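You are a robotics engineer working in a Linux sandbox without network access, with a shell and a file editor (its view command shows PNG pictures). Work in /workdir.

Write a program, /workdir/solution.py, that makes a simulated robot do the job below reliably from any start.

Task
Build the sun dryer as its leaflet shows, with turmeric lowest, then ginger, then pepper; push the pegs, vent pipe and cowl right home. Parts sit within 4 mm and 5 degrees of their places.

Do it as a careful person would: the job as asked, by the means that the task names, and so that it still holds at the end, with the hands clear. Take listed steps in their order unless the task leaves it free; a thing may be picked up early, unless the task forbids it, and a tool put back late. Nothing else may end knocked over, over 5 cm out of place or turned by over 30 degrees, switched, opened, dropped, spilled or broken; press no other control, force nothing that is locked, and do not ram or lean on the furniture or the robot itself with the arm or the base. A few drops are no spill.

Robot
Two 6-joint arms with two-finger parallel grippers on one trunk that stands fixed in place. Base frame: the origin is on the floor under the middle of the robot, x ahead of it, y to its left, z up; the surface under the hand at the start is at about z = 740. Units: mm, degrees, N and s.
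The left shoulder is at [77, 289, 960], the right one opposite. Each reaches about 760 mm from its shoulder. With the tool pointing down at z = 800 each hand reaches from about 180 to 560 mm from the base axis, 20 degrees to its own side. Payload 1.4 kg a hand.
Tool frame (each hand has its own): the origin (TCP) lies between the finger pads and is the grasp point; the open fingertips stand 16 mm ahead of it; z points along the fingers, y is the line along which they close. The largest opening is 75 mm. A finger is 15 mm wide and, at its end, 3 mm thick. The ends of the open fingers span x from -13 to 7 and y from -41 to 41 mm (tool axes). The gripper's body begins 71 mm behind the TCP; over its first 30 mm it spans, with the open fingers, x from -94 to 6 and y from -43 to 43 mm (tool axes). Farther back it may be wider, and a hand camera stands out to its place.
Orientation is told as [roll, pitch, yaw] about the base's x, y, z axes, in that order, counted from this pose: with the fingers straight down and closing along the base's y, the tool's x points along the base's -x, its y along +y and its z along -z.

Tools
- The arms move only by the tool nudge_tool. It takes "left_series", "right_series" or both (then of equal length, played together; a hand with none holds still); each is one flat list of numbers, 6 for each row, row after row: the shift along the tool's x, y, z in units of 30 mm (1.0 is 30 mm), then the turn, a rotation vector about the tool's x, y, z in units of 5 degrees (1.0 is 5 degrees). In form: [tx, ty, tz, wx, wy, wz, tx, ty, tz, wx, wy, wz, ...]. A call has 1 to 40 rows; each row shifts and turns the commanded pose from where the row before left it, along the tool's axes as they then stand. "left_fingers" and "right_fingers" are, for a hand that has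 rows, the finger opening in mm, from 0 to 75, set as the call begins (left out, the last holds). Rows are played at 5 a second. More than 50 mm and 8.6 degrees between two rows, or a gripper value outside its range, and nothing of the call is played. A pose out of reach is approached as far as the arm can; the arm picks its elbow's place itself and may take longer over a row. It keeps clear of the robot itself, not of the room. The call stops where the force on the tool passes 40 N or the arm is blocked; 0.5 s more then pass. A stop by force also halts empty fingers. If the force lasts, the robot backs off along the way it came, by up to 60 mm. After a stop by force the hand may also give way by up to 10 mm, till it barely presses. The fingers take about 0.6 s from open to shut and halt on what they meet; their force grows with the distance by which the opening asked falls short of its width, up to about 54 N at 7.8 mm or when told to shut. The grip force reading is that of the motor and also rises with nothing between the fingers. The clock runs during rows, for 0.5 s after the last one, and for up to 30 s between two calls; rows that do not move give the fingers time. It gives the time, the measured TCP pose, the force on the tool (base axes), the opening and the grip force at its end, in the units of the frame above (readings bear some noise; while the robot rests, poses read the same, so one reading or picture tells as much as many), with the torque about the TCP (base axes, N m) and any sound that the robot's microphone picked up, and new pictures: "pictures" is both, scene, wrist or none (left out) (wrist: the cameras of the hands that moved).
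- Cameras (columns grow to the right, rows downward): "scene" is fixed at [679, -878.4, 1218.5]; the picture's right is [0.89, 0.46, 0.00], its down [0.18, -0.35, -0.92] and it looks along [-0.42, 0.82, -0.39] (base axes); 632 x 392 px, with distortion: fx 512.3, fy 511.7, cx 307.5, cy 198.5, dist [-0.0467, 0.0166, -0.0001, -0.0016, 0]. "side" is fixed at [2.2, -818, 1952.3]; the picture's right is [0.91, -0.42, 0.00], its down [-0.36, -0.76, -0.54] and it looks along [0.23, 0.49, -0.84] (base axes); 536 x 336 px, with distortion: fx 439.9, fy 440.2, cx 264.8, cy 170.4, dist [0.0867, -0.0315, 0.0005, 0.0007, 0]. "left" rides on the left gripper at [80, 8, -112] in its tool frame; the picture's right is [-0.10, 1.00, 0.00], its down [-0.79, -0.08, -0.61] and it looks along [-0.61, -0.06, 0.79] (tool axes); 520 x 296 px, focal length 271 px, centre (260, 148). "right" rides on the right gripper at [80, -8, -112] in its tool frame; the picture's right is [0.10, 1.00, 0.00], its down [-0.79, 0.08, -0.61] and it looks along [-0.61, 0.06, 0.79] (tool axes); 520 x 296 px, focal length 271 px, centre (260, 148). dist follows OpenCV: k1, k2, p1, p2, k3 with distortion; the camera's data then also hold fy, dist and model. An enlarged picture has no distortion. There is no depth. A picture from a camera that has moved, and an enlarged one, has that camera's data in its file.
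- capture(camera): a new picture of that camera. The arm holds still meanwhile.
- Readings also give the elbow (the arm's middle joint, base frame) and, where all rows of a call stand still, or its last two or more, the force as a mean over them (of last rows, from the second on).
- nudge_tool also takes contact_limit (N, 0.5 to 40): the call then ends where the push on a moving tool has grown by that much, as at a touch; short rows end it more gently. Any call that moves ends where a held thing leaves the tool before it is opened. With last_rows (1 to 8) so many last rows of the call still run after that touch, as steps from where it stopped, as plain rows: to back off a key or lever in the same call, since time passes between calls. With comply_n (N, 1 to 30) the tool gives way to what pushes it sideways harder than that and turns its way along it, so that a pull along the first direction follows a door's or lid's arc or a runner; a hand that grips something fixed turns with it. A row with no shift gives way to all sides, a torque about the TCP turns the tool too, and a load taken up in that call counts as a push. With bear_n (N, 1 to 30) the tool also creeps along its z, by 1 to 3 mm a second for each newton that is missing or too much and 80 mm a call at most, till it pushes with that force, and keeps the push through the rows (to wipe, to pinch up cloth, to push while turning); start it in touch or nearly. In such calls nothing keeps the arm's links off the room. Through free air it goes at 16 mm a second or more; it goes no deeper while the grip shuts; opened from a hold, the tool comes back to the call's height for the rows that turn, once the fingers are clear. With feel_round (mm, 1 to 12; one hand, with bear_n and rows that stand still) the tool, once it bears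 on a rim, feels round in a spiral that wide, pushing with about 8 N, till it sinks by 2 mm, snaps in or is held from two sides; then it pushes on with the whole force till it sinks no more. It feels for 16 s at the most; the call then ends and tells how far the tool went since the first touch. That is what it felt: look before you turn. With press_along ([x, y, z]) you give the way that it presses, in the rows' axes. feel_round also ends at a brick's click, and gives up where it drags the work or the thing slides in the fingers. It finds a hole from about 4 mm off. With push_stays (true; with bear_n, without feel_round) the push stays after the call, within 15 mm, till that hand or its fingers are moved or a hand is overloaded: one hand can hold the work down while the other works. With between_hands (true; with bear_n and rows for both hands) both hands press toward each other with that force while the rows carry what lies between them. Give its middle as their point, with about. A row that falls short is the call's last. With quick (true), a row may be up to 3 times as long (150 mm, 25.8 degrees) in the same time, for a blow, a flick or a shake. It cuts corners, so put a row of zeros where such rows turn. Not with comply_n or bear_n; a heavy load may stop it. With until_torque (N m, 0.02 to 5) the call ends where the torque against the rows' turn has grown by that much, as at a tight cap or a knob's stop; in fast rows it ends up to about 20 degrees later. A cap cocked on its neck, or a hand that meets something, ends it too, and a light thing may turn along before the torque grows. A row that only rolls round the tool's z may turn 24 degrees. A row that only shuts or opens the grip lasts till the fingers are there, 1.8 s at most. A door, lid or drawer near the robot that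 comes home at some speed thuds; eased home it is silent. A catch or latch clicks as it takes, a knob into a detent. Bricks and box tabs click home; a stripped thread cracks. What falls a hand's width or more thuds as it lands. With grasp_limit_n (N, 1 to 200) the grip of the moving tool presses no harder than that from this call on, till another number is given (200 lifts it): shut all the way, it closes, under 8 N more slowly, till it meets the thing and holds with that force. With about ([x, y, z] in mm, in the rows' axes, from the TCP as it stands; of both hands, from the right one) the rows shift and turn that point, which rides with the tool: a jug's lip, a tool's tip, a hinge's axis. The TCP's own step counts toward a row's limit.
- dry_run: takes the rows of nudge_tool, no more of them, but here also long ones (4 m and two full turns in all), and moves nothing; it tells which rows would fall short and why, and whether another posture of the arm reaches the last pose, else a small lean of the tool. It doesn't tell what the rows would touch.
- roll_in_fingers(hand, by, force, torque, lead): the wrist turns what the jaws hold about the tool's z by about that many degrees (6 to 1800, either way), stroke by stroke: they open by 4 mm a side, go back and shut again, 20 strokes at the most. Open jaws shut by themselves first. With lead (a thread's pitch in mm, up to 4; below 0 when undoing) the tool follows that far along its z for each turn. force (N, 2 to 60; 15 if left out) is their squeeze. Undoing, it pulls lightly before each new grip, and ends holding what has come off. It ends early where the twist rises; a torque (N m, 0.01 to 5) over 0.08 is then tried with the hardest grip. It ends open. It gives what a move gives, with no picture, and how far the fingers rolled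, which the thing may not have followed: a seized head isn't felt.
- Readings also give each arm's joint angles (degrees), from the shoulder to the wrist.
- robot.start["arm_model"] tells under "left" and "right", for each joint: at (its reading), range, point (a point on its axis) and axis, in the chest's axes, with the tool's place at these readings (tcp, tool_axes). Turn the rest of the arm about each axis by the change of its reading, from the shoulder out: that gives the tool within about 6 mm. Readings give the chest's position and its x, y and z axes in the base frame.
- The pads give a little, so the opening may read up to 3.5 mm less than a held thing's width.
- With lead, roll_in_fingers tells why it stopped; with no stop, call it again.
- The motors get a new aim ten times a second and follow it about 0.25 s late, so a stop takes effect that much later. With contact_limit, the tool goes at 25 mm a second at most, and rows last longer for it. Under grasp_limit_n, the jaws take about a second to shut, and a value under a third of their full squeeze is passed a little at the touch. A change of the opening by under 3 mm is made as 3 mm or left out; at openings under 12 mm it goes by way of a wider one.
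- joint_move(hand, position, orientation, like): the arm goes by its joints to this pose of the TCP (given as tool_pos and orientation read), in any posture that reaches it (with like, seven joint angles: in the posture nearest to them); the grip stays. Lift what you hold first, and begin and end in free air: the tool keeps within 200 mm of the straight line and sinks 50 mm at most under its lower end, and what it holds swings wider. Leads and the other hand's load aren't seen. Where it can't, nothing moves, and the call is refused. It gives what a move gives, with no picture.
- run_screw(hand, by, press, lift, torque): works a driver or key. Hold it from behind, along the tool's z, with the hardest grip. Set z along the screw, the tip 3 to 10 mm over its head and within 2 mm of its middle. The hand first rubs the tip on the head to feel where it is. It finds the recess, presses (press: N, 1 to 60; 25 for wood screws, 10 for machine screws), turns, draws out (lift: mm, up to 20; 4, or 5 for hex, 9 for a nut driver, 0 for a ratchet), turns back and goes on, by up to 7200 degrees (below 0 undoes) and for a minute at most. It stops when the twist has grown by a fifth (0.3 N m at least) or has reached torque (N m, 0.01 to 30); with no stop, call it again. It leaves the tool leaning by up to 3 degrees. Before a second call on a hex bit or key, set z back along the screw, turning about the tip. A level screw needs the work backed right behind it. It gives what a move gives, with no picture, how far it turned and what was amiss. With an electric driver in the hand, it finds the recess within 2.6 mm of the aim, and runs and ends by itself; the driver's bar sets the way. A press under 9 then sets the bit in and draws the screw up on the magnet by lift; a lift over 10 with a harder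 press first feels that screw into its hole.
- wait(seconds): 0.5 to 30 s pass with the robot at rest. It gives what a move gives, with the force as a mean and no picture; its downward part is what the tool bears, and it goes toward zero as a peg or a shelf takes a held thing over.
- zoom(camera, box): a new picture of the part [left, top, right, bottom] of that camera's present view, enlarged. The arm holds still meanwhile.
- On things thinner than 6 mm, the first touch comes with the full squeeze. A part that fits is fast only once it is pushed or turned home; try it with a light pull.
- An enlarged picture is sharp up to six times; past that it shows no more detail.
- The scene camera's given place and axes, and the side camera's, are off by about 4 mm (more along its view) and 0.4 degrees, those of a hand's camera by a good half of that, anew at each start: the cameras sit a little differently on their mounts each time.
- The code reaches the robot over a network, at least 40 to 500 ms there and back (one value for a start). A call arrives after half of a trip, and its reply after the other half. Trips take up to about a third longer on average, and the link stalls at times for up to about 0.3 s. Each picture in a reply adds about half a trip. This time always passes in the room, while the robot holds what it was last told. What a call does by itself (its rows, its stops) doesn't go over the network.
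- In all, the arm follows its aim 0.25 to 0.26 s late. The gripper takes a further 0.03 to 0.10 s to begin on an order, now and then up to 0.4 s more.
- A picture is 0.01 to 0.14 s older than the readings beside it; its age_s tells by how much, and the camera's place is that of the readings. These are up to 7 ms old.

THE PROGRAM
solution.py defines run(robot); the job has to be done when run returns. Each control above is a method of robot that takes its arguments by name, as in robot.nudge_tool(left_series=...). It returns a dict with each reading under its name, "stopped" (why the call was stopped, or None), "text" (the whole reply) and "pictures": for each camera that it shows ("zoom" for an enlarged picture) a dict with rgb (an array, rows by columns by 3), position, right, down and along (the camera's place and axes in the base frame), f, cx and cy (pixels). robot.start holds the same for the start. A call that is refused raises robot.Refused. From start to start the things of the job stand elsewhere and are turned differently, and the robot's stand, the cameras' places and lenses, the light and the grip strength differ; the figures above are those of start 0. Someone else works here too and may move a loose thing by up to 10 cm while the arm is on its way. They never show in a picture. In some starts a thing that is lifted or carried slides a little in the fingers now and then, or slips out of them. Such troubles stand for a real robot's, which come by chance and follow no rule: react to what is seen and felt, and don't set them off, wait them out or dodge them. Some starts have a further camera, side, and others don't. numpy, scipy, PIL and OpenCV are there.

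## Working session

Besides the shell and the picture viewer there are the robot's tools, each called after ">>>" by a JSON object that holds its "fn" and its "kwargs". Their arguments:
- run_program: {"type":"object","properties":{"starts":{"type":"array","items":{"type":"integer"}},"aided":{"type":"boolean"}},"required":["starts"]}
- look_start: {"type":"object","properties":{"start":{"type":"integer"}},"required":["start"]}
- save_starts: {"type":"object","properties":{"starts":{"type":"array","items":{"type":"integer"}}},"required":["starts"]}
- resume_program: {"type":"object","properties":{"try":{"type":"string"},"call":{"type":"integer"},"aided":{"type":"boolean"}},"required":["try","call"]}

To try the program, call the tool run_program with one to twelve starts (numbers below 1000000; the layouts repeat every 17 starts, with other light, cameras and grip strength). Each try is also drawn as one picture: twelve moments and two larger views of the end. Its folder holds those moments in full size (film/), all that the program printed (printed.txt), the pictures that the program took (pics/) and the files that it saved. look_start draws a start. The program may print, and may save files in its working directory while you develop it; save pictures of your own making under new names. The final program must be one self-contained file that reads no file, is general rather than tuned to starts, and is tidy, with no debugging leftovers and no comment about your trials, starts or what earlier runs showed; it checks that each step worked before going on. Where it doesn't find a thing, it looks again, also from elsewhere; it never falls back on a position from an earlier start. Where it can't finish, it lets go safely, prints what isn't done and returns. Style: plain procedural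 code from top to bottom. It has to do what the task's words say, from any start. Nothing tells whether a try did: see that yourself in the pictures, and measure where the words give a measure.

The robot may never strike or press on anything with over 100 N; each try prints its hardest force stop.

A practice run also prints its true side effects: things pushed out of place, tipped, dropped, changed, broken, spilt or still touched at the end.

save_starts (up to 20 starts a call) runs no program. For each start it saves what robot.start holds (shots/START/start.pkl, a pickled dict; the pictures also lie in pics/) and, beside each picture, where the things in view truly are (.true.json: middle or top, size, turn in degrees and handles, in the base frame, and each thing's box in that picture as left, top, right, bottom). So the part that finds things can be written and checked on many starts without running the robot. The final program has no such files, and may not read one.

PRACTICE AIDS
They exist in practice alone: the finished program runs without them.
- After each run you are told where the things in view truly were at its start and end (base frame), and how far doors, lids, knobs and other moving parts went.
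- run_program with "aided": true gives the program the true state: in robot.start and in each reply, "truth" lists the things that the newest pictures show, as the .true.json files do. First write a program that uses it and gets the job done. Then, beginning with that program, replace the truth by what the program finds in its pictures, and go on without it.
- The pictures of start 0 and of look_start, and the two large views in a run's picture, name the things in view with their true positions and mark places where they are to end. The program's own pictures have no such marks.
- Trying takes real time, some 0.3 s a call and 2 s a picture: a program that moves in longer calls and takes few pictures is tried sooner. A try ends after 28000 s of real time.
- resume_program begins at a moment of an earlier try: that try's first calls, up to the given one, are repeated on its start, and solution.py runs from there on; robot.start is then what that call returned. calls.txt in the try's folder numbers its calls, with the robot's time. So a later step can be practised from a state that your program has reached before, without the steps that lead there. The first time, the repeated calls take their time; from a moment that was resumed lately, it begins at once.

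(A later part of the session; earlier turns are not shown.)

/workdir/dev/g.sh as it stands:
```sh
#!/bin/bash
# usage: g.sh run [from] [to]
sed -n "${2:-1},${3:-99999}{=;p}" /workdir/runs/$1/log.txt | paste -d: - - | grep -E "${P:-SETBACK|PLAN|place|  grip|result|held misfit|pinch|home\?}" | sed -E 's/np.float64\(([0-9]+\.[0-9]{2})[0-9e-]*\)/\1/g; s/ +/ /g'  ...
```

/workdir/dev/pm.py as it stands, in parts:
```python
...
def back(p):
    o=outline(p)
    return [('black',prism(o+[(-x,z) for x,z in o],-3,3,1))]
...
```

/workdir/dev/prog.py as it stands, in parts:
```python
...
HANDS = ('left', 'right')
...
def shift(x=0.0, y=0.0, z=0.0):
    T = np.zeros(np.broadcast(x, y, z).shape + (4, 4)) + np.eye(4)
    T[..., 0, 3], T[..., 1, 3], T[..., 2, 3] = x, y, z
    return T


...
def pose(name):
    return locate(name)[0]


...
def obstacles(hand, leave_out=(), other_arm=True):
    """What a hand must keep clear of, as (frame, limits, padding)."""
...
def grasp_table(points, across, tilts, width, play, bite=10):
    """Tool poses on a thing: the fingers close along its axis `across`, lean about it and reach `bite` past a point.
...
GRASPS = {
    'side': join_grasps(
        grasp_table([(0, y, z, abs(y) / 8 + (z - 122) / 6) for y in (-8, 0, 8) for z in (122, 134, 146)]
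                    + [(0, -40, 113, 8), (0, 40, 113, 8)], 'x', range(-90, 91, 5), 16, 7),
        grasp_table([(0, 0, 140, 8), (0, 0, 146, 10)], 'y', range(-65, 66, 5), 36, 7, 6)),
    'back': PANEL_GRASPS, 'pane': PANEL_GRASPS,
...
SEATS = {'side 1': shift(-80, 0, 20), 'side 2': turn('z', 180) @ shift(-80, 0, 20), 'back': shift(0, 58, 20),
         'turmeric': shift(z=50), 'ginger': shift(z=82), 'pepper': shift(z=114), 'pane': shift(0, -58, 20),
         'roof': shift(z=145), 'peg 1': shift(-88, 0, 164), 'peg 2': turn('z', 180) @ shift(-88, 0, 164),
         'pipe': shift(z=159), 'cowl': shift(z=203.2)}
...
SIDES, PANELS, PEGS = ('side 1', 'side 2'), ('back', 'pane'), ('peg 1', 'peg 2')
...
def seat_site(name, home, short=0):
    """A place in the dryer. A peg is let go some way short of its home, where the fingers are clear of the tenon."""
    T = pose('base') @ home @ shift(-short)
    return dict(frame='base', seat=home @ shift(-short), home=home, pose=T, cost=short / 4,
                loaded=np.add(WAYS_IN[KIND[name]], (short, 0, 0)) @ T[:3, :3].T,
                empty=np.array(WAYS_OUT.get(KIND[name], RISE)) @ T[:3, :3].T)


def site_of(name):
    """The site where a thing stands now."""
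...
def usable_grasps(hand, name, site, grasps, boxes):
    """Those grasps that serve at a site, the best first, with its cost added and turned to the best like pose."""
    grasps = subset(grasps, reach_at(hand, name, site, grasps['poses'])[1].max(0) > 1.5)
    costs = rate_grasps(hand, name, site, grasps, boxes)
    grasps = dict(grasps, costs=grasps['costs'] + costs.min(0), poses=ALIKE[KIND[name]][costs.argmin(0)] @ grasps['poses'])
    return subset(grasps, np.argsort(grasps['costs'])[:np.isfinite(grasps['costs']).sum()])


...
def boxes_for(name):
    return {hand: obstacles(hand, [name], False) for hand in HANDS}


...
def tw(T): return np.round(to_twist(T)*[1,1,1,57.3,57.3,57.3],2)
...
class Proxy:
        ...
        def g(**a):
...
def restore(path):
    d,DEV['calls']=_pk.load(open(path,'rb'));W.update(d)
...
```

View /tmp/m.png

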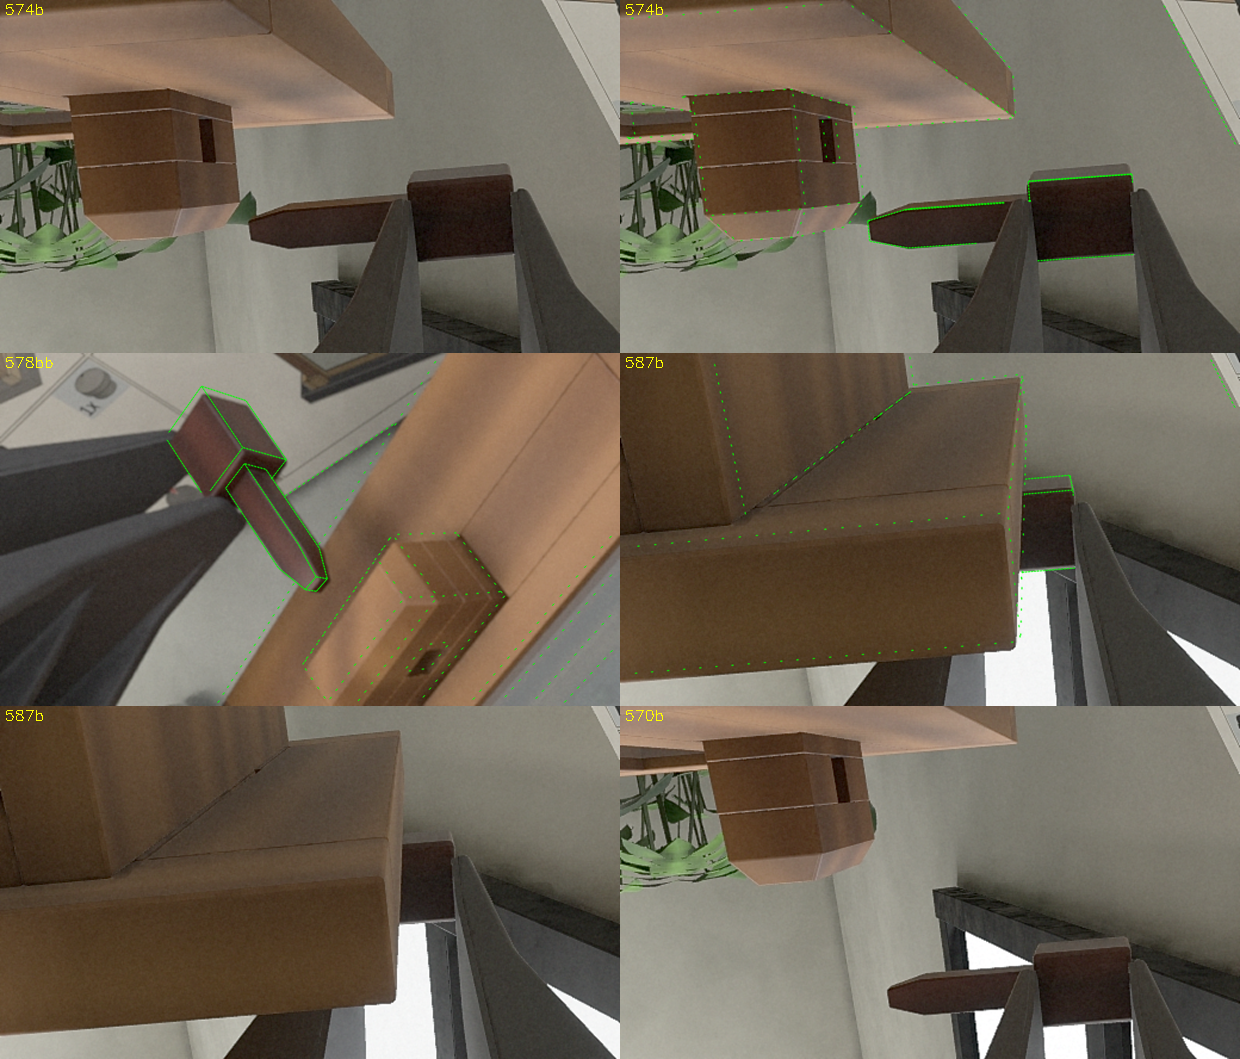

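```bash
cd /workdir; for s in 129 136 137 138 140 142 143; do echo "$s $(grep -E "truth (turmeric|ginger|pepper)|result (turm|ginger|pepper)|home\? (turm|ginger|pepper)" runs/039_start$s/log.txt | grep -B1 "home?" | grep -oE "est \[[^]]*\]|home.*" | tr -s ' ' | tr '\n' ' ')"; done; P='pepper|  at |lead|nudge' C=170 dev/g.sh 039_start137 | awk '/hover pepper/{f=1} /home. pepper/{print;exit} f'; grep -E "fit .* pepper" runs/039_start137/log.txt | tail -22
```

```text
129 est [-0.76 0.51 58.86] home? turmeric 0.92 0.42 est [ 0.33 0.27 90.89] home? ginger 0.44 0.13 est [ 0.07 -0.59 122.97] home? pepper 0.59 0.13 
136 est [ 0.74 -0.53 59.21] home? turmeric 0.93 0.72 est [ 0.79 -0.78 91.18] home? ginger 1.13 0.34 est [ 1.46 -2.11 123.43] home? pepper 2.60 0.51 
137 est [ 1.31 -1.62 59.14] home? turmeric 2.09 0.19 est [-1.36 -1.1 91.02] home? ginger 1.75 0.56 est [ -1.22 -2.83 123.26] home? pepper 3.10 0.16 
138 est [ 0.01 -2.19 59.15] home? turmeric 2.20 0.26 est [-0.05 -4.11 91.15] home? ginger 4.11 0.42 est [-1.24 -0.56 90.97] home? ginger 1.36 0.24 est [ 0.68 -1.84 123.11] home? pepper 1.97 0.08 
140 est [-0.58 -2.15 59.52] home? turmeric 2.28 0.60 est [ 1.49 -1.8 90.19] home? ginger 2.47 0.37 est [ -0.09 -0.7 123.04] home? pepper 0.70 0.20 
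142 est [ 0.79 -0.98 58.85] home? turmeric 1.27 0.28 est [ 0.34 0.98 91.12] home? ginger 1.05 0.53 est [ 0.85 -0.86 123.17] home? pepper 1.22 0.53 
143 est [-0.49 0.3 58.92] home? turmeric 0.58 0.53 est [ 0.5 -0.55 90.46] home? ginger 0.92 0.74 est [ 1.3 -0.29 122.4 ] home? pepper 1.46 0.64 
1395:== checkpoint hover pepper call 388 cpu 40 wall 591
1398: [389] 626s nudge_tool left n2 8.2mm pos[329.0, -8.3, 885.3] F[-4.1, 2.0, -2.1] gap5.9 g53.7 
1400: [390] 627s nudge_tool left n2 5.1mm pos[334.3, -10.3, 886.7] F[-1.9, 1.7, -0.8] gap5.9 g53.9 contact_limit=16
1401: at [-111.71 42.44 2.9 ] lag -0.35 [-0.11 0.36 -1.22 -0.36 -0.08 0.03]
1402: [391] 628s nudge_tool left n2 4.4mm pos[338.6, -12.0, 886.4] F[-4.4, 3.5, -1.6] gap5.9 g53.9 contact_limit=16
1403: at [-107.51 40.84 2.9 ] lag -0.46 [-0.09 0.47 -0.92 -0.1 -0.11 -0.07]
1404: [392] 629s nudge_tool left n2 4.4mm pos[343.3, -13.5, 884.9] F[-3.0, 3.2, -1.4] gap5.9 g53.6 contact_limit=16
1405: at [-103.3 39.24 2.91] lag -0.88 [ 0.74 0.87 0.35 0.09 -0.03 0.11]
1406: [393] 630s nudge_tool left n1 4.5mm pos[347.0, -14.3, 885.2] F[-3.7, 2.0, -1.0] gap5.9 g53.9 contact_limit=16
1407: at [-99.09 37.64 2.91] lag -0.10 [ 1.09 0.1 -0.14 0.11 0.06 -0.07]
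1408: [394] 632s nudge_tool left n4 14.2mm pos[358.6, -21.1, 886.2] F[-2.8, 2.1, -0.8] gap5.9 g53.6 contact_limit=16
1409: at [-86.01 32.67 2.92] lag 0.42 [-1.04 -0.42 0.05 -0.02 0.06 -0.18]
1410: [395] 635s nudge_tool left n12 47.7mm pos[404.4, -36.8, 885.0] F[-3.7, 2.1, -1.1] gap5.9 g53.6 contact_limit=16
1411: at [-42.07 15.98 2.96] lag -0.70 [ 0.66 0.7 0.85 -0.06 0.16 -0.21]
1412: [396] 638s nudge_tool left n12 44.7mm pos[445.7, -51.4, 887.6] F[-5.3, 3.1, -1.5] gap5.9 g53.9 contact_limit=16
1413: at [-0. 0. 3.] lag 0.88 [ 0.39 -0.87 -1.53 0.01 -0.23 -0.15]
1414: [397] 639s nudge_tool left n2 6.4mm pos[445.9, -56.1, 883.5] F[1.1, -0.7, -0.6] gap5.9 g53.7 contact_limit=16
1415: at [0. 0. 0.] lag 0.06 [-0.54 2.03 0.18 -0.07 -0.03 0.29]
1416: [398] 640s nudge_tool left n2 3.4mm pos[445.3, -55.8, 883.6] F[5.9, -4.2, 4.3] gap5.9 g53.7 contact_limit=12
1430: fit scene f3054 pepper m0.92 n203 w6.2 d0.3mm 0.2deg
1431: fit left f425 pepper m0.92 n141 w1.0 d0.1mm 0.1deg
1432: grip pepper [0.92 0.92] slid [-0.47 0.1 -0.31 0.28 0.16 0.02]
1435: lead [ 0.2 -2.88 2.67 0.44 0.06 -0.37]
1436: [401] 642s nudge_tool left n2 3.9mm pos[447.9, -55.5, 885.4] F[-6.8, 5.4, -2.2] gap5.9 g54.2 
1437: [402] 644s nudge_tool left n3 0.0mm pos[447.6, -55.0, 885.1] F[1.22, -0.83, 0.33] gap15.1 g0.0 left_fingers=14.6
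1438: [403] 645s nudge_tool left n3 16.5mm pos[447.1, -54.9, 903.1] F[-4.3, 3.3, -0.3] gap15.1 g0.0 
1439: [404] 647s nudge_tool left n5 36.2mm pos[411.1, -43.4, 902.1] F[4.7, -3.9, -0.2] gap15.1 g0.1 
1440: [405] 648s nudge_tool left n5 33.2mm pos[380.8, -33.0, 901.0] F[4.0, -3.1, 1.0] gap15.1 g0.1 
1456: fit left f480 pepper m0.92 n277 w3.5 d2.4mm 0.6deg
1457: fit scene f3054 pepper m0.93 n252 w1.1 d0.4mm 0.2deg
1458: result pepper [0.92 0.93] (3.01, 0.36)
1459: truth pepper in base [ 1.52 -9.85 122.95] est [ -1.22 -2.83 123.26] yaw -111.00 est -110.90 tilt 0 [854.0, 872.0] [141.0, 98.0, 18.0]
1460: home? pepper 3.10 0.16
      fit scene f1314 pepper m0.95 n189 w0.5 d0.2mm 0.1deg
      fit scene f2311 pepper m0.89 n137 w0.8 d0.3mm 0.3deg
      fit right f271 pepper m0.95 n86 w0.7 d1.3mm 0.2deg
      fit scene f2315 pepper m0.89 n142 w0.6 d1.0mm 0.1deg
      fit scene f2158 pepper m0.92 n160 w0.8 d0.7mm 0.1deg
      fit right f271 pepper m0.76 n66 w0.5 d0.8mm 0.0deg
      fit scene f2160 pepper m0.94 n162 w0.8 d0.4mm 0.1deg
      fit right f271 pepper m0.68 n62 w0.6 d0.5mm 0.1deg
      fit scene f2160 pepper m0.82 n29 w0.9 d0.6mm 0.1deg
      fit right f271 pepper m0.66 n102 w0.9 d1.2mm 0.1deg
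      fit right f271 pepper m0.66 n154 w0.6 d0.7mm 0.1deg
      fit scene f2184 pepper m0.87 n27 w0.6 d0.1mm 0.0deg
      fit scene f3049 pepper m0.86 n21 w1.4 d0.2mm 0.0deg
      fit scene f3008 pepper m0.86 n21 w0.9 d0.1mm 0.0deg
      fit right f561 pepper m0.65 n38 w1.0 d0.2mm 0.1deg
      fit scene f3058 pepper m0.84 n24 w0.8 d0.1mm 0.0deg
      fit right f860 pepper m0.62 n40 w1.2 d0.0mm 0.0deg
      fit scene f3058 pepper m0.84 n22 w0.8 d0.1mm 0.1deg
      fit left f585 pepper m0.20 n27 w1.5 d0.1mm 0.1deg
      fit left f727 pepper m0.53 n25 w2.1 d0.1mm 0.0deg
      fit right f514 pepper m0.48 n22 w1.7 d0.4mm 0.2deg
      fit right f1068 pepper m0.67 n47 w1.9 d0.0mm 0.1deg
```

```bash
cd /workdir; dev/g.sh 039_start132 | awk '/PLAN back/{f=1} f'; P='SETBACK|PLAN|place|  grip|result|held misfit|pinch|home\?|truth peg 2|  at |  miss|nudge' C=170 dev/g.sh 039_start138 | awk '/PLAN peg 2/{n++} n>=1' | grep -B45 -m1 "a pose is out" | cut -c1-170
```

```text
669:PLAN back right 41.92 base [ -3.53 0. 102.85 0. 144.01 -0. ]
682: place back [0.81] (0.68, 0.12)
692: place back [0.74] (0.36, 0.14)
711: grip back [0.88 0.96] slid [ 0.11 0.15 0.1 -0.04 0.22 0.18]
725: grip back [0.99 0.89] slid [-0.68 0.34 0.99 0.07 -0.1 -0.08]
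743: grip back [0.76 0.99] slid [-0.58 0.33 0.78 0.22 -0.07 -0.11]
777: grip back [0.79 0.98 0.73] slid [ 0.13 0.31 0.18 0.08 0.15 -0.17]
819: grip back [0.85] slid [ 0.05 0.32 0.34 0.16 0.01 -0.1 ]
821: held misfit 0.97 0.20
843: result back [0.85 1. ] (4.03, 3.18)
845: home? back 112.75 3.18
846:PLAN back left 24.53 base [ 41.71 -0. 125.85 -145.63 0. 105.81]
858: place back [] (4.26, np.float64(0.0))
864: place back [] (4.26, np.float64(0.0))
881: grip back [0.9 0.94] slid [-0.91 0. 1.45 0.13 -0.58 -0.67]
893: grip back [0.86 0.85] slid [-7.83 -0.37 -1.26 -0.15 -0.81 0.22]
895:SETBACK back with this grip, the place for the back is out of reach
1120:PLAN back left 26.48 base [ 41.71 -0. 125.85 -145.63 0. 105.81]
1131: place back [] (3.55, np.float64(0.0))
1137: place back [] (3.55, np.float64(0.0))
1155: grip back [0.85 0.8 ] slid [-5.17 -0.03 -0.6 0.14 1.52 -0.16]
1156:SETBACK back with this grip, the place for the back is out of reach
1392:SETBACK back no grasp was found that serves both where it lies and where it goes
1620:SETBACK back no grasp was found that serves both where it lies and where it goes
1846:PLAN back left 25.42 base [ 41.71 -0. 125.85 -145.63 0. 105.81]
1857: place back [] (3.55, np.float64(0.0))
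1865: place back [] (3.55, np.float64(0.0))
1882: grip back [0.79 0.16] slid [ 4.92 -0.03 -0.02 -0.22 3.92 0.65]
1883:SETBACK back the back slipped out of the fingers
2491:SETBACK back not found: back
1770: home? peg 1 0.73 0.81
1771:PLAN peg 2 left 19.91 base [ -2.61 -0. 11.81 169.16 -0. -61.57]
1773: [505] 691s nudge_tool left n18 295.0mm pos[446.5, 395.3, 882.4] F[0.1, -0.9, 1.6] gap25.6 g0.1 left_fingers=26.0
1774: [506] 694s nudge_tool left n9 116.1mm pos[369.0, 427.6, 805.8] F[0.4, -0.1, -0.4] gap25.6 g0.1 left_fingers=26.0
1780: place peg 2 [0.88] (0.07, 0.15)
1781: truth peg 2 in base [431.75 93.08 7.8 ] est [432.58 98.65 7.82] yaw -89.00 est -88.10 tilt 0 [740.0, 754.0] [47.0, 14.0, 14.0]
1782: [509] 696s nudge_tool left n5 54.1mm pos[368.5, 471.5, 773.6] F[1.6, -0.7, -0.4] gap25.6 g0.0 
1783: miss 0.99
1787: place peg 2 [0.8] (0.26, 0.08)
1788: miss 0.69
1789: [511] 698s nudge_tool left n4 18.0mm pos[368.2, 469.6, 756.0] F[0.0, -0.2, 0.9] gap25.6 g0.2 contact_limit=14
1790: miss 0.84
1792: [512] 699s nudge_tool left n3 0.0mm pos[368.0, 470.6, 755.4] F[-1.7, -0.35, 1.47] gap12.7 g59.2 grasp_limit_n=200 left_fingers=0.0
1793: [513] 700s nudge_tool left n3 18.2mm pos[368.6, 470.8, 772.4] F[0.3, 0.5, -2.5] gap12.7 g59.0 
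1794: [514] 702s nudge_tool left n5 27.1mm pos[367.8, 470.0, 798.8] F[-0.1, -0.2, -1.4] gap12.7 g58.7 
1807: grip peg 2 [0.67 0.94] slid [ 0.09 -0.02 0.27 -0.39 -0.86 0. ]
1808: [517] 711s nudge_tool left n36 468.8mm pos[488.1, 86.7, 979.2] F[3.4, -2.3, 1.5] gap12.7 g59.0 
1809: [518] 714s nudge_tool left n12 196.9mm pos[442.4, -101.1, 961.7] F[0.4, -0.3, 0.7] gap12.7 g59.1 
1827: grip peg 2 [0.95 0.72] slid [ 0.5 0.01 -0.71 -0.17 -0.54 -0.03]
1829: [521] 716s nudge_tool left n4 25.0mm pos[440.9, -102.4, 932.9] F[5.4, -3.7, 0.5] gap12.7 g59.0 
1830: miss 1.65
1831: [522] 717s nudge_tool left n1 5.4mm pos[444.7, -101.9, 938.9] F[4.6, -3.5, 1.3] gap12.7 g58.8 
1832: miss 2.10
1833: [523] 718s nudge_tool left n1 6.1mm pos[443.1, -99.0, 932.4] F[7.0, -4.9, 1.5] gap12.7 g59.3 
1834: miss 2.05
1835: [524] 719s nudge_tool left n1 1.5mm pos[443.6, -100.0, 935.8] F[-3.4, 1.8, -0.3] gap12.7 g58.8 
1836: miss 0.80
1850: grip peg 2 [0.94 0.75] slid [ 0.35 -0.04 -0.42 -0.3 -0.62 0.08]
1852: truth peg 2 in base [-118.17 -4.17 180.54] est [-119.06 0.42 181.27] yaw 87.00 est 87.50 tilt 0 [914.0, 928.0] [47.0, 14.0, 14.0]
1854: miss 0.38
1855: miss 16.45
1856: [527] 721s nudge_tool left n3 14.5mm pos[445.2, -97.0, 918.9] F[5.7, -4.0, 1.0] gap12.7 g59.1 
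1857: miss 1.41
1858: [528] 722s nudge_tool left n1 1.3mm pos[444.1, -97.3, 919.2] F[5.0, -2.7, 0.0] gap12.7 g59.2 
1859: miss 0.80
1860: [529] 723s nudge_tool left n2 6.2mm pos[444.9, -93.6, 921.3] F[4.2, -2.8, 0.9] gap12.7 g59.0 contact_limit=16
1861: at [ -0.66 -14.98 0.53] lag 0.34 [-1.29 0.54 -1.02 -0.07 -0.05 0.04]
1862: [530] 724s nudge_tool left n2 3.4mm pos[445.2, -89.2, 919.6] F[4.6, -3.5, 1.2] gap12.7 g59.1 contact_limit=16
1863: at [ -0.48 -10.99 0.52] lag -0.14 [ 0.14 0.67 -0.05 0.1 -0.14 0.12]
1864: [531] 725s nudge_tool left n1 5.1mm pos[445.5, -85.2, 919.7] F[4.4, -4.7, 2.0] gap12.7 g59.1 contact_limit=16
1865: at [-0.31 -6.99 0.51] lag -0.18 [ 0.06 0.8 -0.21 0.01 -0.03 0.12]
1866: [532] 726s nudge_tool left n2 6.4mm pos[444.9, -78.3, 919.4] F[4.8, -3.3, 0.5] gap12.7 g58.5 contact_limit=16
1867: at [0. 0. 0.5] lag -0.11 [ 0.13 -0.09 -0.01 -0.04 -0.03 -0.18]
1884: grip peg 2 [0.7] slid [ -2.62 -0.04 -3.32 -0.29 -17.93 -0.21]
1886: held misfit 5.12 17.25
1888:SETBACK peg 2 a pose is out of reach
```

```bash
cd /workdir; ls runs/039_start132/ck*; grep -E "^front" runs/039_*/log.txt | cut -c1-260; cat > /tmp/t.py <<'E'
import sys;sys.path.insert(0,'/workdir/dev')
from tools import *
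prog.restore(sorted(glob.glob('runs/039_start132/ck*back.pkl'))[0])
for name in PANELS:
  for seat in PANELS:
    for hand in HANDS:
        site=seat_site(name,SEATS[seat]);G=GRASPS[name];b=boxes_for(name)[hand]
        if name=='pane': b=obstacles(hand,['pane','back'],False)
        e=usable_grasps(hand,name,site,G,b);s=usable_grasps(hand,name,site_of(name),G,b)
        tl=lambda g:sorted({(int(round(np.degrees(np.arctan2(T[0,2],-T[2,2]))*np.sign(T[1,1]))),) for T in g['poses']})
        f=lambda g:(len(g['costs']),tl(g)[:1],tl(g)[-1:])
        print(name,site['pose'][:3,3],hand,'seat',f(e),'source',f(s),'both',f(usable_grasps(hand,name,site_of(name),e,b)) if len(e['costs']) else '')
E
python3 /tmp/t.py
```

```text
runs/039_start132/ck_0033_pipe.pkl
runs/039_start132/ck_0055_hoverpipe.pkl
runs/039_start132/ck_0068_cowl.pkl
runs/039_start132/ck_0086_hovercowl.pkl
runs/039_start132/ck_0096_side1.pkl
runs/039_start132/ck_0119_hoverside1.pkl
runs/039_start132/ck_0132_side2.pkl
runs/039_start132/ck_0157_hoverside2.pkl
runs/039_start132/ck_0173_back.pkl
runs/039_start132/ck_0204_hoverback.pkl
runs/039_start132/ck_0225_back.pkl
runs/039_start132/ck_0290_back.pkl
runs/039_start132/ck_0431_back.pkl
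runs/039_start132/ck_0548_end.pkl
runs/039_start129/log.txt:front 180.00 {'peg 1': 34, 'peg 2': 43, 'side 1': 64, 'side 2': 16, 'back': 9, 'turmeric': 16, 'ginger': 14, 'pepper': 18, 'pane': 23, 'roof': 14, 'pipe': 11, 'cowl': 6}
runs/039_start132/log.txt:front 0.00 {'peg 1': 18, 'peg 2': 18, 'side 1': 27, 'side 2': 18, 'back': 80, 'turmeric': 12, 'ginger': 13, 'pepper': 28, 'pane': 34, 'roof': 13, 'pipe': 64, 'cowl': 64}
runs/039_start136/log.txt:front 180.00 {'peg 1': 71, 'peg 2': 15, 'side 1': 6, 'side 2': 6, 'back': 10, 'turmeric': 28, 'ginger': 14, 'pepper': 15, 'pane': 24, 'roof': 13, 'pipe': 12, 'cowl': 7}
runs/039_start137/log.txt:front 180.00 {'peg 1': 25, 'peg 2': 40, 'side 1': 7, 'side 2': 6, 'back': 10, 'turmeric': 15, 'ginger': 17, 'pepper': 21, 'pane': 24, 'roof': 13, 'pipe': 64, 'cowl': 7}
runs/039_start138/log.txt:front 180.00 {'peg 1': 18, 'peg 2': 42, 'side 1': 7, 'side 2': 6, 'back': 12, 'turmeric': 16, 'ginger': 13, 'pepper': 13, 'pane': 25, 'roof': 14, 'pipe': 10, 'cowl': 6}
runs/039_start140/log.txt:front 180.00 {'peg 1': 37, 'peg 2': 71, 'side 1': 6, 'side 2': 6, 'back': 10, 'turmeric': 68, 'ginger': 13, 'pepper': 19, 'pane': 25, 'roof': 13, 'pipe': 64, 'cowl': 7}
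runs/039_start142/log.txt:front 180.00 {'peg 1': 35, 'peg 2': 34, 'side 1': 64, 'side 2': 64, 'back': 9, 'turmeric': 19, 'ginger': 21, 'pepper': 21, 'pane': 25, 'roof': 13, 'pipe': 13, 'cowl': 8}
runs/039_start143/log.txt:front 180.00 {'peg 1': 16, 'peg 2': 35, 'side 1': 65, 'side 2': 24, 'back': 9, 'turmeric': 17, 'ginger': 18, 'pepper': 20, 'pane': 24, 'roof': 14, 'pipe': 8, 'cowl': 7}
back [ 533.31 -163.52  759.92] left seat (2, [(72,)], [(72,)]) source (0, [], []) both (0, [], [])
back [ 533.31 -163.52  759.92] right seat (0, [], []) source (564, [(12,)], [(84,)]) both 
back [ 417.97 -175.86  759.63] left seat (38, [(48,)], [(72,)]) source (0, [], []) both (0, [], [])
back [ 417.97 -175.86  759.63] right seat (354, [(-24,)], [(60,)]) source (564, [(12,)], [(84,)]) both (156, [(12,)], [(60,)])
pane [ 533.31 -163.52  759.92] left seat (2, [(72,)], [(72,)]) source (0, [], []) both (0, [], [])
pane [ 533.31 -163.52  759.92] right seat (0, [], []) source (482, [(24,)], [(84,)]) both 
pane [ 417.97 -175.86  759.63] left seat (38, [(48,)], [(72,)]) source (0, [], []) both (0, [], [])
pane [ 417.97 -175.86  759.63] right seat (354, [(-24,)], [(60,)]) source (482, [(24,)], [(84,)]) both (100, [(30,)], [(60,)])
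```

View /workdir/start0/pics/000_side.png

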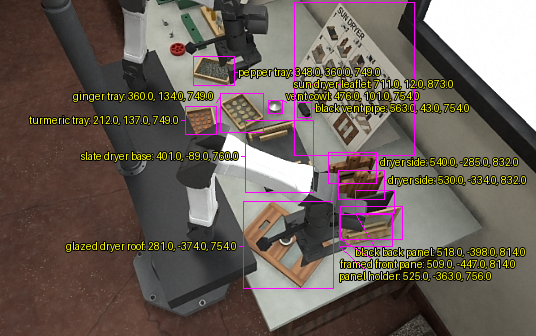

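```bash
cd /workdir; P='SETBACK|PLAN|place|  grip|result|held misfit|home\?|truth back|nudge.*left' C=140 dev/g.sh 039_start132 843 1000 | head -60 | sed -E 's/nudge_tool //'
```

```text
843: result back [0.85 1. ] (4.03, 3.18)
844: truth back in base [ 4.07 -53.32 82.25] est [ -1.61 -54.74 80.89] yaw 96.00 est 95.90 tilt 0 [760.0, 884.0] [156.0, 6.0, 124.0]
845: home? back 112.75 3.18
846:PLAN back left 24.53 base [ 41.71 -0. 125.85 -145.63 0. 105.81]
849: [227] 412s left n37 689.8mm pos[422.3, -90.8, 967.3] F[-1.3, 0.0, 0.4] gap14.9 g0.0 left_fingers=14.0
850: [228] 414s left n5 52.9mm pos[423.3, -88.4, 913.3] F[-3.4, 1.4, 1.1] gap14.9 g0.0 left_fingers=14.0
858: place back [] (4.26, np.float64(0.0))
859: truth back in base [ 4.09 -53.27 82.27] est [ -1.66 -54.75 80.86] yaw 96.00 est 95.90 tilt 0 [760.0, 884.0] [156.0, 6.0, 124.0]
860: [231] 417s left n5 48.7mm pos[425.5, -132.2, 894.2] F[-2.2, 2.3, 0.7] gap14.9 g0.0 
864: place back [] (4.26, np.float64(0.0))
866: [233] 419s left n4 21.9mm pos[427.4, -130.5, 875.2] F[-0.5, -1.0, 1.3] gap14.9 g0.0 contact_limit=14
869: [234] 420s left n3 0.0mm pos[427.0, -130.1, 874.6] F[0.13, -0.26, 2.15] gap5.0 g54.4 grasp_limit_n=200 left_fingers=0.0
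870: [235] 422s left n7 42.9mm pos[426.5, -130.2, 913.4] F[2.0, -2.1, -2.2] gap5.0 g53.9 
871: [236] 425s left n7 41.5mm pos[425.8, -129.0, 954.7] F[-1.4, -0.8, -2.6] gap5.0 g54.1 
872: [237] 427s left n6 35.2mm pos[427.2, -129.8, 987.3] F[-0.4, -0.2, -1.9] gap5.0 g53.4 
873: [238] 428s left n3 16.7mm pos[428.1, -129.6, 1007.0] F[-0.3, -0.8, -2.7] gap5.0 g54.9 
874: [239] 429s left n1 3.1mm pos[428.7, -130.0, 1010.5] F[3.2, -3.0, -1.2] gap5.0 g54.0 
881: grip back [0.9 0.94] slid [-0.91 0. 1.45 0.13 -0.58 -0.67]
882: [242] 432s left n7 88.5mm pos[453.7, -128.4, 1095.6] F[-3.8, 2.8, -2.9] gap5.0 g53.8 
883: [243] 434s left n8 107.4mm pos[541.2, -116.8, 1040.0] F[-1.6, 1.0, 0.7] gap5.0 g53.9 
893: grip back [0.86 0.85] slid [-7.83 -0.37 -1.26 -0.15 -0.81 0.22]
895:SETBACK back with this grip, the place for the back is out of reach
896: [246] 438s left n7 22.1mm pos[542.4, -117.8, 1014.9] F[4.2, -2.3, -0.3] gap5.0 g54.2 contact_limit=8 STOPPED stopped in row 
898: [247] 439s left n2 3.3mm pos[542.6, -117.7, 1012.9] F[2.9, -1.6, 0.6] gap5.0 g53.5 
899: [248] 440s left n3 0.0mm pos[544.3, -118.8, 1016.5] F[-2.56, 1.05, -0.36] gap13.9 g0.1 left_fingers=14.0
900: [249] 449s left n40 743.8mm pos[293.9, 464.5, 1109.8] F[0.8, 1.4, 1.4] gap13.9 g0.1 
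901: [250] 450s left n1 0.9mm pos[293.0, 464.8, 1108.9] F[1.8, 0.8, 1.6] gap13.9 g0.1 
903: [252] 457s left n30 68.0mm pos[337.0, 461.3, 1084.8] F[-0.6, -0.8, -1.6] gap10.8 g0.0 left_fingers=12.0
905: [254] 460s left n7 101.1mm pos[365.6, 369.2, 1113.5] F[0.6, 0.3, 0.5] gap10.8 g0.0 left_fingers=12.0
907: [256] 463s left n12 157.2mm pos[361.9, 214.1, 1108.4] F[-0.3, 0.1, 0.4] gap10.8 g0.0 left_fingers=12.0
909: [258] 468s left n18 314.3mm pos[338.0, -81.3, 1033.7] F[1.0, -3.0, 2.1] gap10.8 g0.2 left_fingers=12.0
911: [260] 472s left n12 201.9mm pos[484.4, 52.6, 1046.1] F[1.9, -2.6, 1.8] gap10.8 g0.1 left_fingers=12.0
913: [262] 477s left n23 210.0mm pos[306.1, 151.0, 1048.9] F[2.6, -2.5, 2.1] gap10.8 g0.0 left_fingers=12.0
915: [264] 483s left n24 152.3mm pos[324.8, 5.1, 1066.5] F[-0.7, 1.1, -0.4] gap10.8 g0.0 left_fingers=12.0
917: [266] 490s left n26 497.4mm pos[288.3, 461.1, 1111.3] F[1.4, 1.2, 3.3] gap10.8 g0.1 
```

```bash
cd /workdir; cat > /tmp/t.py <<'E'
import sys;sys.path.insert(0,'/workdir/dev')
from tools import *
prog.restore(sorted(glob.glob('runs/039_start132/ck*back.pkl'))[0])
name='back'
for short in (0,10,20,30,39):
    for hand in HANDS:
        site=seat_site(name,SEATS['back']);site['pose']=shift(z=short)@site['pose'];site['loaded']=site['loaded']-(0,0,short);G=GRASPS[name];b=boxes_for(name)[hand]
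        e=usable_grasps(hand,name,site,G,b)
        if not len(e['costs']): continue
        src=site_of(name) if hand=='right' else seat_site(name,SEATS['pane'])
        t=usable_grasps(hand,name,src,e,b)
        print(short,hand,len(e['costs']),len(t['costs']),[(round(c),tw(T)) for c,T in zip(t['costs'][:2],t['poses'][:2])])
E
python3 /tmp/t.py
```

```text
0 left 2 2 [(25, array([-41.71,   0.  , 125.85,   0.  , 108.01,   0.  ])), (25, array([-41.71,   0.  , 125.85,   0.  , 108.01,  -0.  ]))]
10 left 32 2 [(24, array([-41.71,   0.  , 125.85,   0.  , 108.01,   0.  ])), (24, array([-41.71,   0.  , 125.85,   0.  , 108.01,  -0.  ]))]
20 left 52 2 [(24, array([-41.71,   0.  , 125.85,   0.  , 108.01,   0.  ])), (24, array([-41.71,   0.  , 125.85,   0.  , 108.01,  -0.  ]))]
30 left 76 2 [(24, array([-41.71,   0.  , 125.85,   0.  , 108.01,   0.  ])), (24, array([-41.71,   0.  , 125.85,   0.  , 108.01,  -0.  ]))]
39 left 96 2 [(24, array([-41.71,   0.  , 125.85,   0.  , 108.01,   0.  ])), (24, array([-41.71,   0.  , 125.85,   0.  , 108.01,  -0.  ]))]
```

```bash
cd /workdir; cat > /tmp/t.py <<'E'
import sys;sys.path.insert(0,'/workdir/dev')
from tools import *
prog.restore(sorted(glob.glob('runs/039_start132/ck*back.pkl'))[0])
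name='back'
G=grasp_table([(x, 0, 124 - depth, cost) for x in range(-66,67,6) for depth, cost in ((50,0),(42,0),(34,0),(26, 0), (16, 1.5), (8, 3), (4, 5), (0, 8))], 'y', range(-90, 91, 6), 6, 4)
for short in (0,20,39):
    for hand in HANDS:
        site=seat_site(name,SEATS['back']);site['pose']=shift(z=short)@site['pose'];site['loaded']=site['loaded']-(0,0,short);b=boxes_for(name)[hand]
        e=usable_grasps(hand,name,site,G,b)
        if not len(e['costs']): continue
        src=site_of(name) if hand=='right' else seat_site(name,SEATS['pane'])
        t=usable_grasps(hand,name,src,e,b)
        print(short,hand,len(e['costs']),len(t['costs']),[(round(c),tw(T)) for c,T in zip(t['costs'][:6:2],t['poses'][:6:2])])
print(pose('mount right')[:3,3],pose('mount left')[:3,3])
E
python3 /tmp/t.py
```

```text
0 left 6 6 [(21, array([-41.71,   0.  , 125.85,   0.  , 108.01,   0.  ])), (28, array([-47.71,   0.  , 125.85,   0.  , 108.01,   0.  ])), (31, array([-35.87,   0.  , 125.25,   0.  , 102.01,   0.  ]))]
20 left 218 6 [(21, array([-41.71,   0.  , 125.85,   0.  , 108.01,   0.  ])), (24, array([-47.71,   0.  , 125.85,   0.  , 108.01,   0.  ])), (25, array([-35.87,   0.  , 125.25,   0.  , 102.01,   0.  ]))]
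39 left 432 6 [(21, array([-41.71,   0.  , 125.85,   0.  , 108.01,   0.  ])), (24, array([-47.71,   0.  , 125.85,   0.  , 108.01,   0.  ])), (25, array([-35.87,   0.  , 125.25,   0.  , 102.01,  -0.  ]))]
[  67.74 -299.82  955.7 ] [ 39.84 301.13 960.88]
```

```bash
cd /workdir; sed -n 826,843p runs/039_start132/log.txt | grep -E "back|snap" | cut -c1-100;  sed -n 1868,1886p runs/039_start138/log.txt | grep -E "peg 2|snap" | cut -c1-100; grep -c . runs/039_start138/log.txt; P='SETBACK|PLAN|nudge|SEEK|still peg 2|candidate peg' C=150 dev/g.sh 039_start138 1886 2400 | head -30 | sed -E 's/nudge_tool //' | grep -v "fingers=12"
```

```text
    snap 225
    snap 225b
      fit right f353 back m0.73 n219 w4.7 d0.7mm 0.6deg
      fit scene f2455 back m0.98 n47 w0.8 d0.1mm 0.0deg
      fit scene f2455 back m0.96 n51 w3.8 d0.2mm 0.2deg
      fit right f353 back m0.71 n232 w1.2 d0.6mm 0.2deg
      fit right f353 back m0.85 n182 w29.3 d6.6mm 3.2deg
      fit scene f2455 back m1.00 n46 w0.9 d0.8mm 0.5deg
  result back [0.85 1.  ] (np.float64(4.030530049457915), np.float64(3.18079697097727))
    snap 534
    snap 534b
      fit left f522 peg 2 m0.55 n27 w4.6 d1.9mm 1.2deg
      fit left f522 peg 2 m0.55 n27 w4.6 d1.9mm 1.2deg
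      fit left f522 peg 2 m0.70 n27 w29.8 d5.5mm 17.2deg
      fit left f522 peg 2 m0.70 n27 w29.8 d5.5mm 17.3deg
  grip peg 2 [0.7] slid [ -2.62  -0.04  -3.32  -0.29 -17.93  -0.21]
3401
1888:SETBACK peg 2 a pose is out of reach
1889: [535] 729s left n7 27.7mm pos[443.4, -79.1, 919.3] F[-4.1, 3.2, -0.4] gap12.7 g59.0 contact_limit=8 STOPPED stopped in row 3 (left ha
1891: [536] 731s left n3 0.0mm pos[443.3, -79.1, 919.6] F[-0.2, 0.19, -0.15] gap25.6 g0.0 left_fingers=26.0
1893: [537] 733s left n7 40.6mm pos[444.5, -78.1, 959.5] F[-4.2, 3.0, -2.1] gap25.6 g0.1 contact_limit=20
1894: [538] 741s left n39 660.7mm pos[299.7, 467.2, 1126.3] F[2.3, 1.2, 1.5] gap25.6 g0.0 
1910: [554] 778s left n27 520.4mm pos[295.5, 467.5, 1119.5] F[-0.3, 0.0, -0.5] gap11.8 g0.0 
1925: [569] 814s right n26 513.2mm pos[305.6, -475.9, 1123.5] F[1.7, -1.2, 1.4] gap10.8 g0.1 
2065: [579] 849s right n27 321.5mm pos[310.6, -477.0, 1127.3] F[1.5, -0.5, 2.0] gap10.8 g0.1 
2066: SEEK peg 2 [([451.0, 109.0, 904.0], -93.0, 0, [897.0, 911.0]), ([442.0, -71.0, 904.0], 87.0, 0, [897.0, 911.0])]
2071: candidate peg 2 [486.76 601.25 747. 0. 0. 150.01] 0.39 216.37
2076: candidate peg 2 [477.24 606.75 747. 0. 0. -30. ] 0.51 201.00
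```

```bash
cd /workdir; wc -l src/*; cat build.py
```

```text
   164 src/10_frames.py
   166 src/20_models.py
   170 src/30_filter.py
   241 src/40_vision.py
    80 src/45_looking.py
   270 src/50_finding.py
   241 src/60_plan.py
   205 src/65_sites.py
   128 src/70_motion.py
   347 src/80_skills.py
   221 src/90_job.py
  2233 total
import glob,sys
def source(dev=True):
    s='\n\n'.join(open(f).read().rstrip('\n')+'\n' for f in sorted(glob.glob('/workdir/src/*.py')))
    if not dev: return ''.join(l for l in s.splitlines(True) if not l.rstrip().endswith('# DEV'))
    return s+'\n\n'+open('/workdir/dev/hooks.py').read()
if __name__=='__main__':
    s=source();open('/workdir/dev/prog.py','w').write(s)
    if len(sys.argv)>1:
        open('/workdir/solution.py','w').write(source(False) if sys.argv[1]=='final' else s+'\n\n'+open(sys.argv[1]).read())
```

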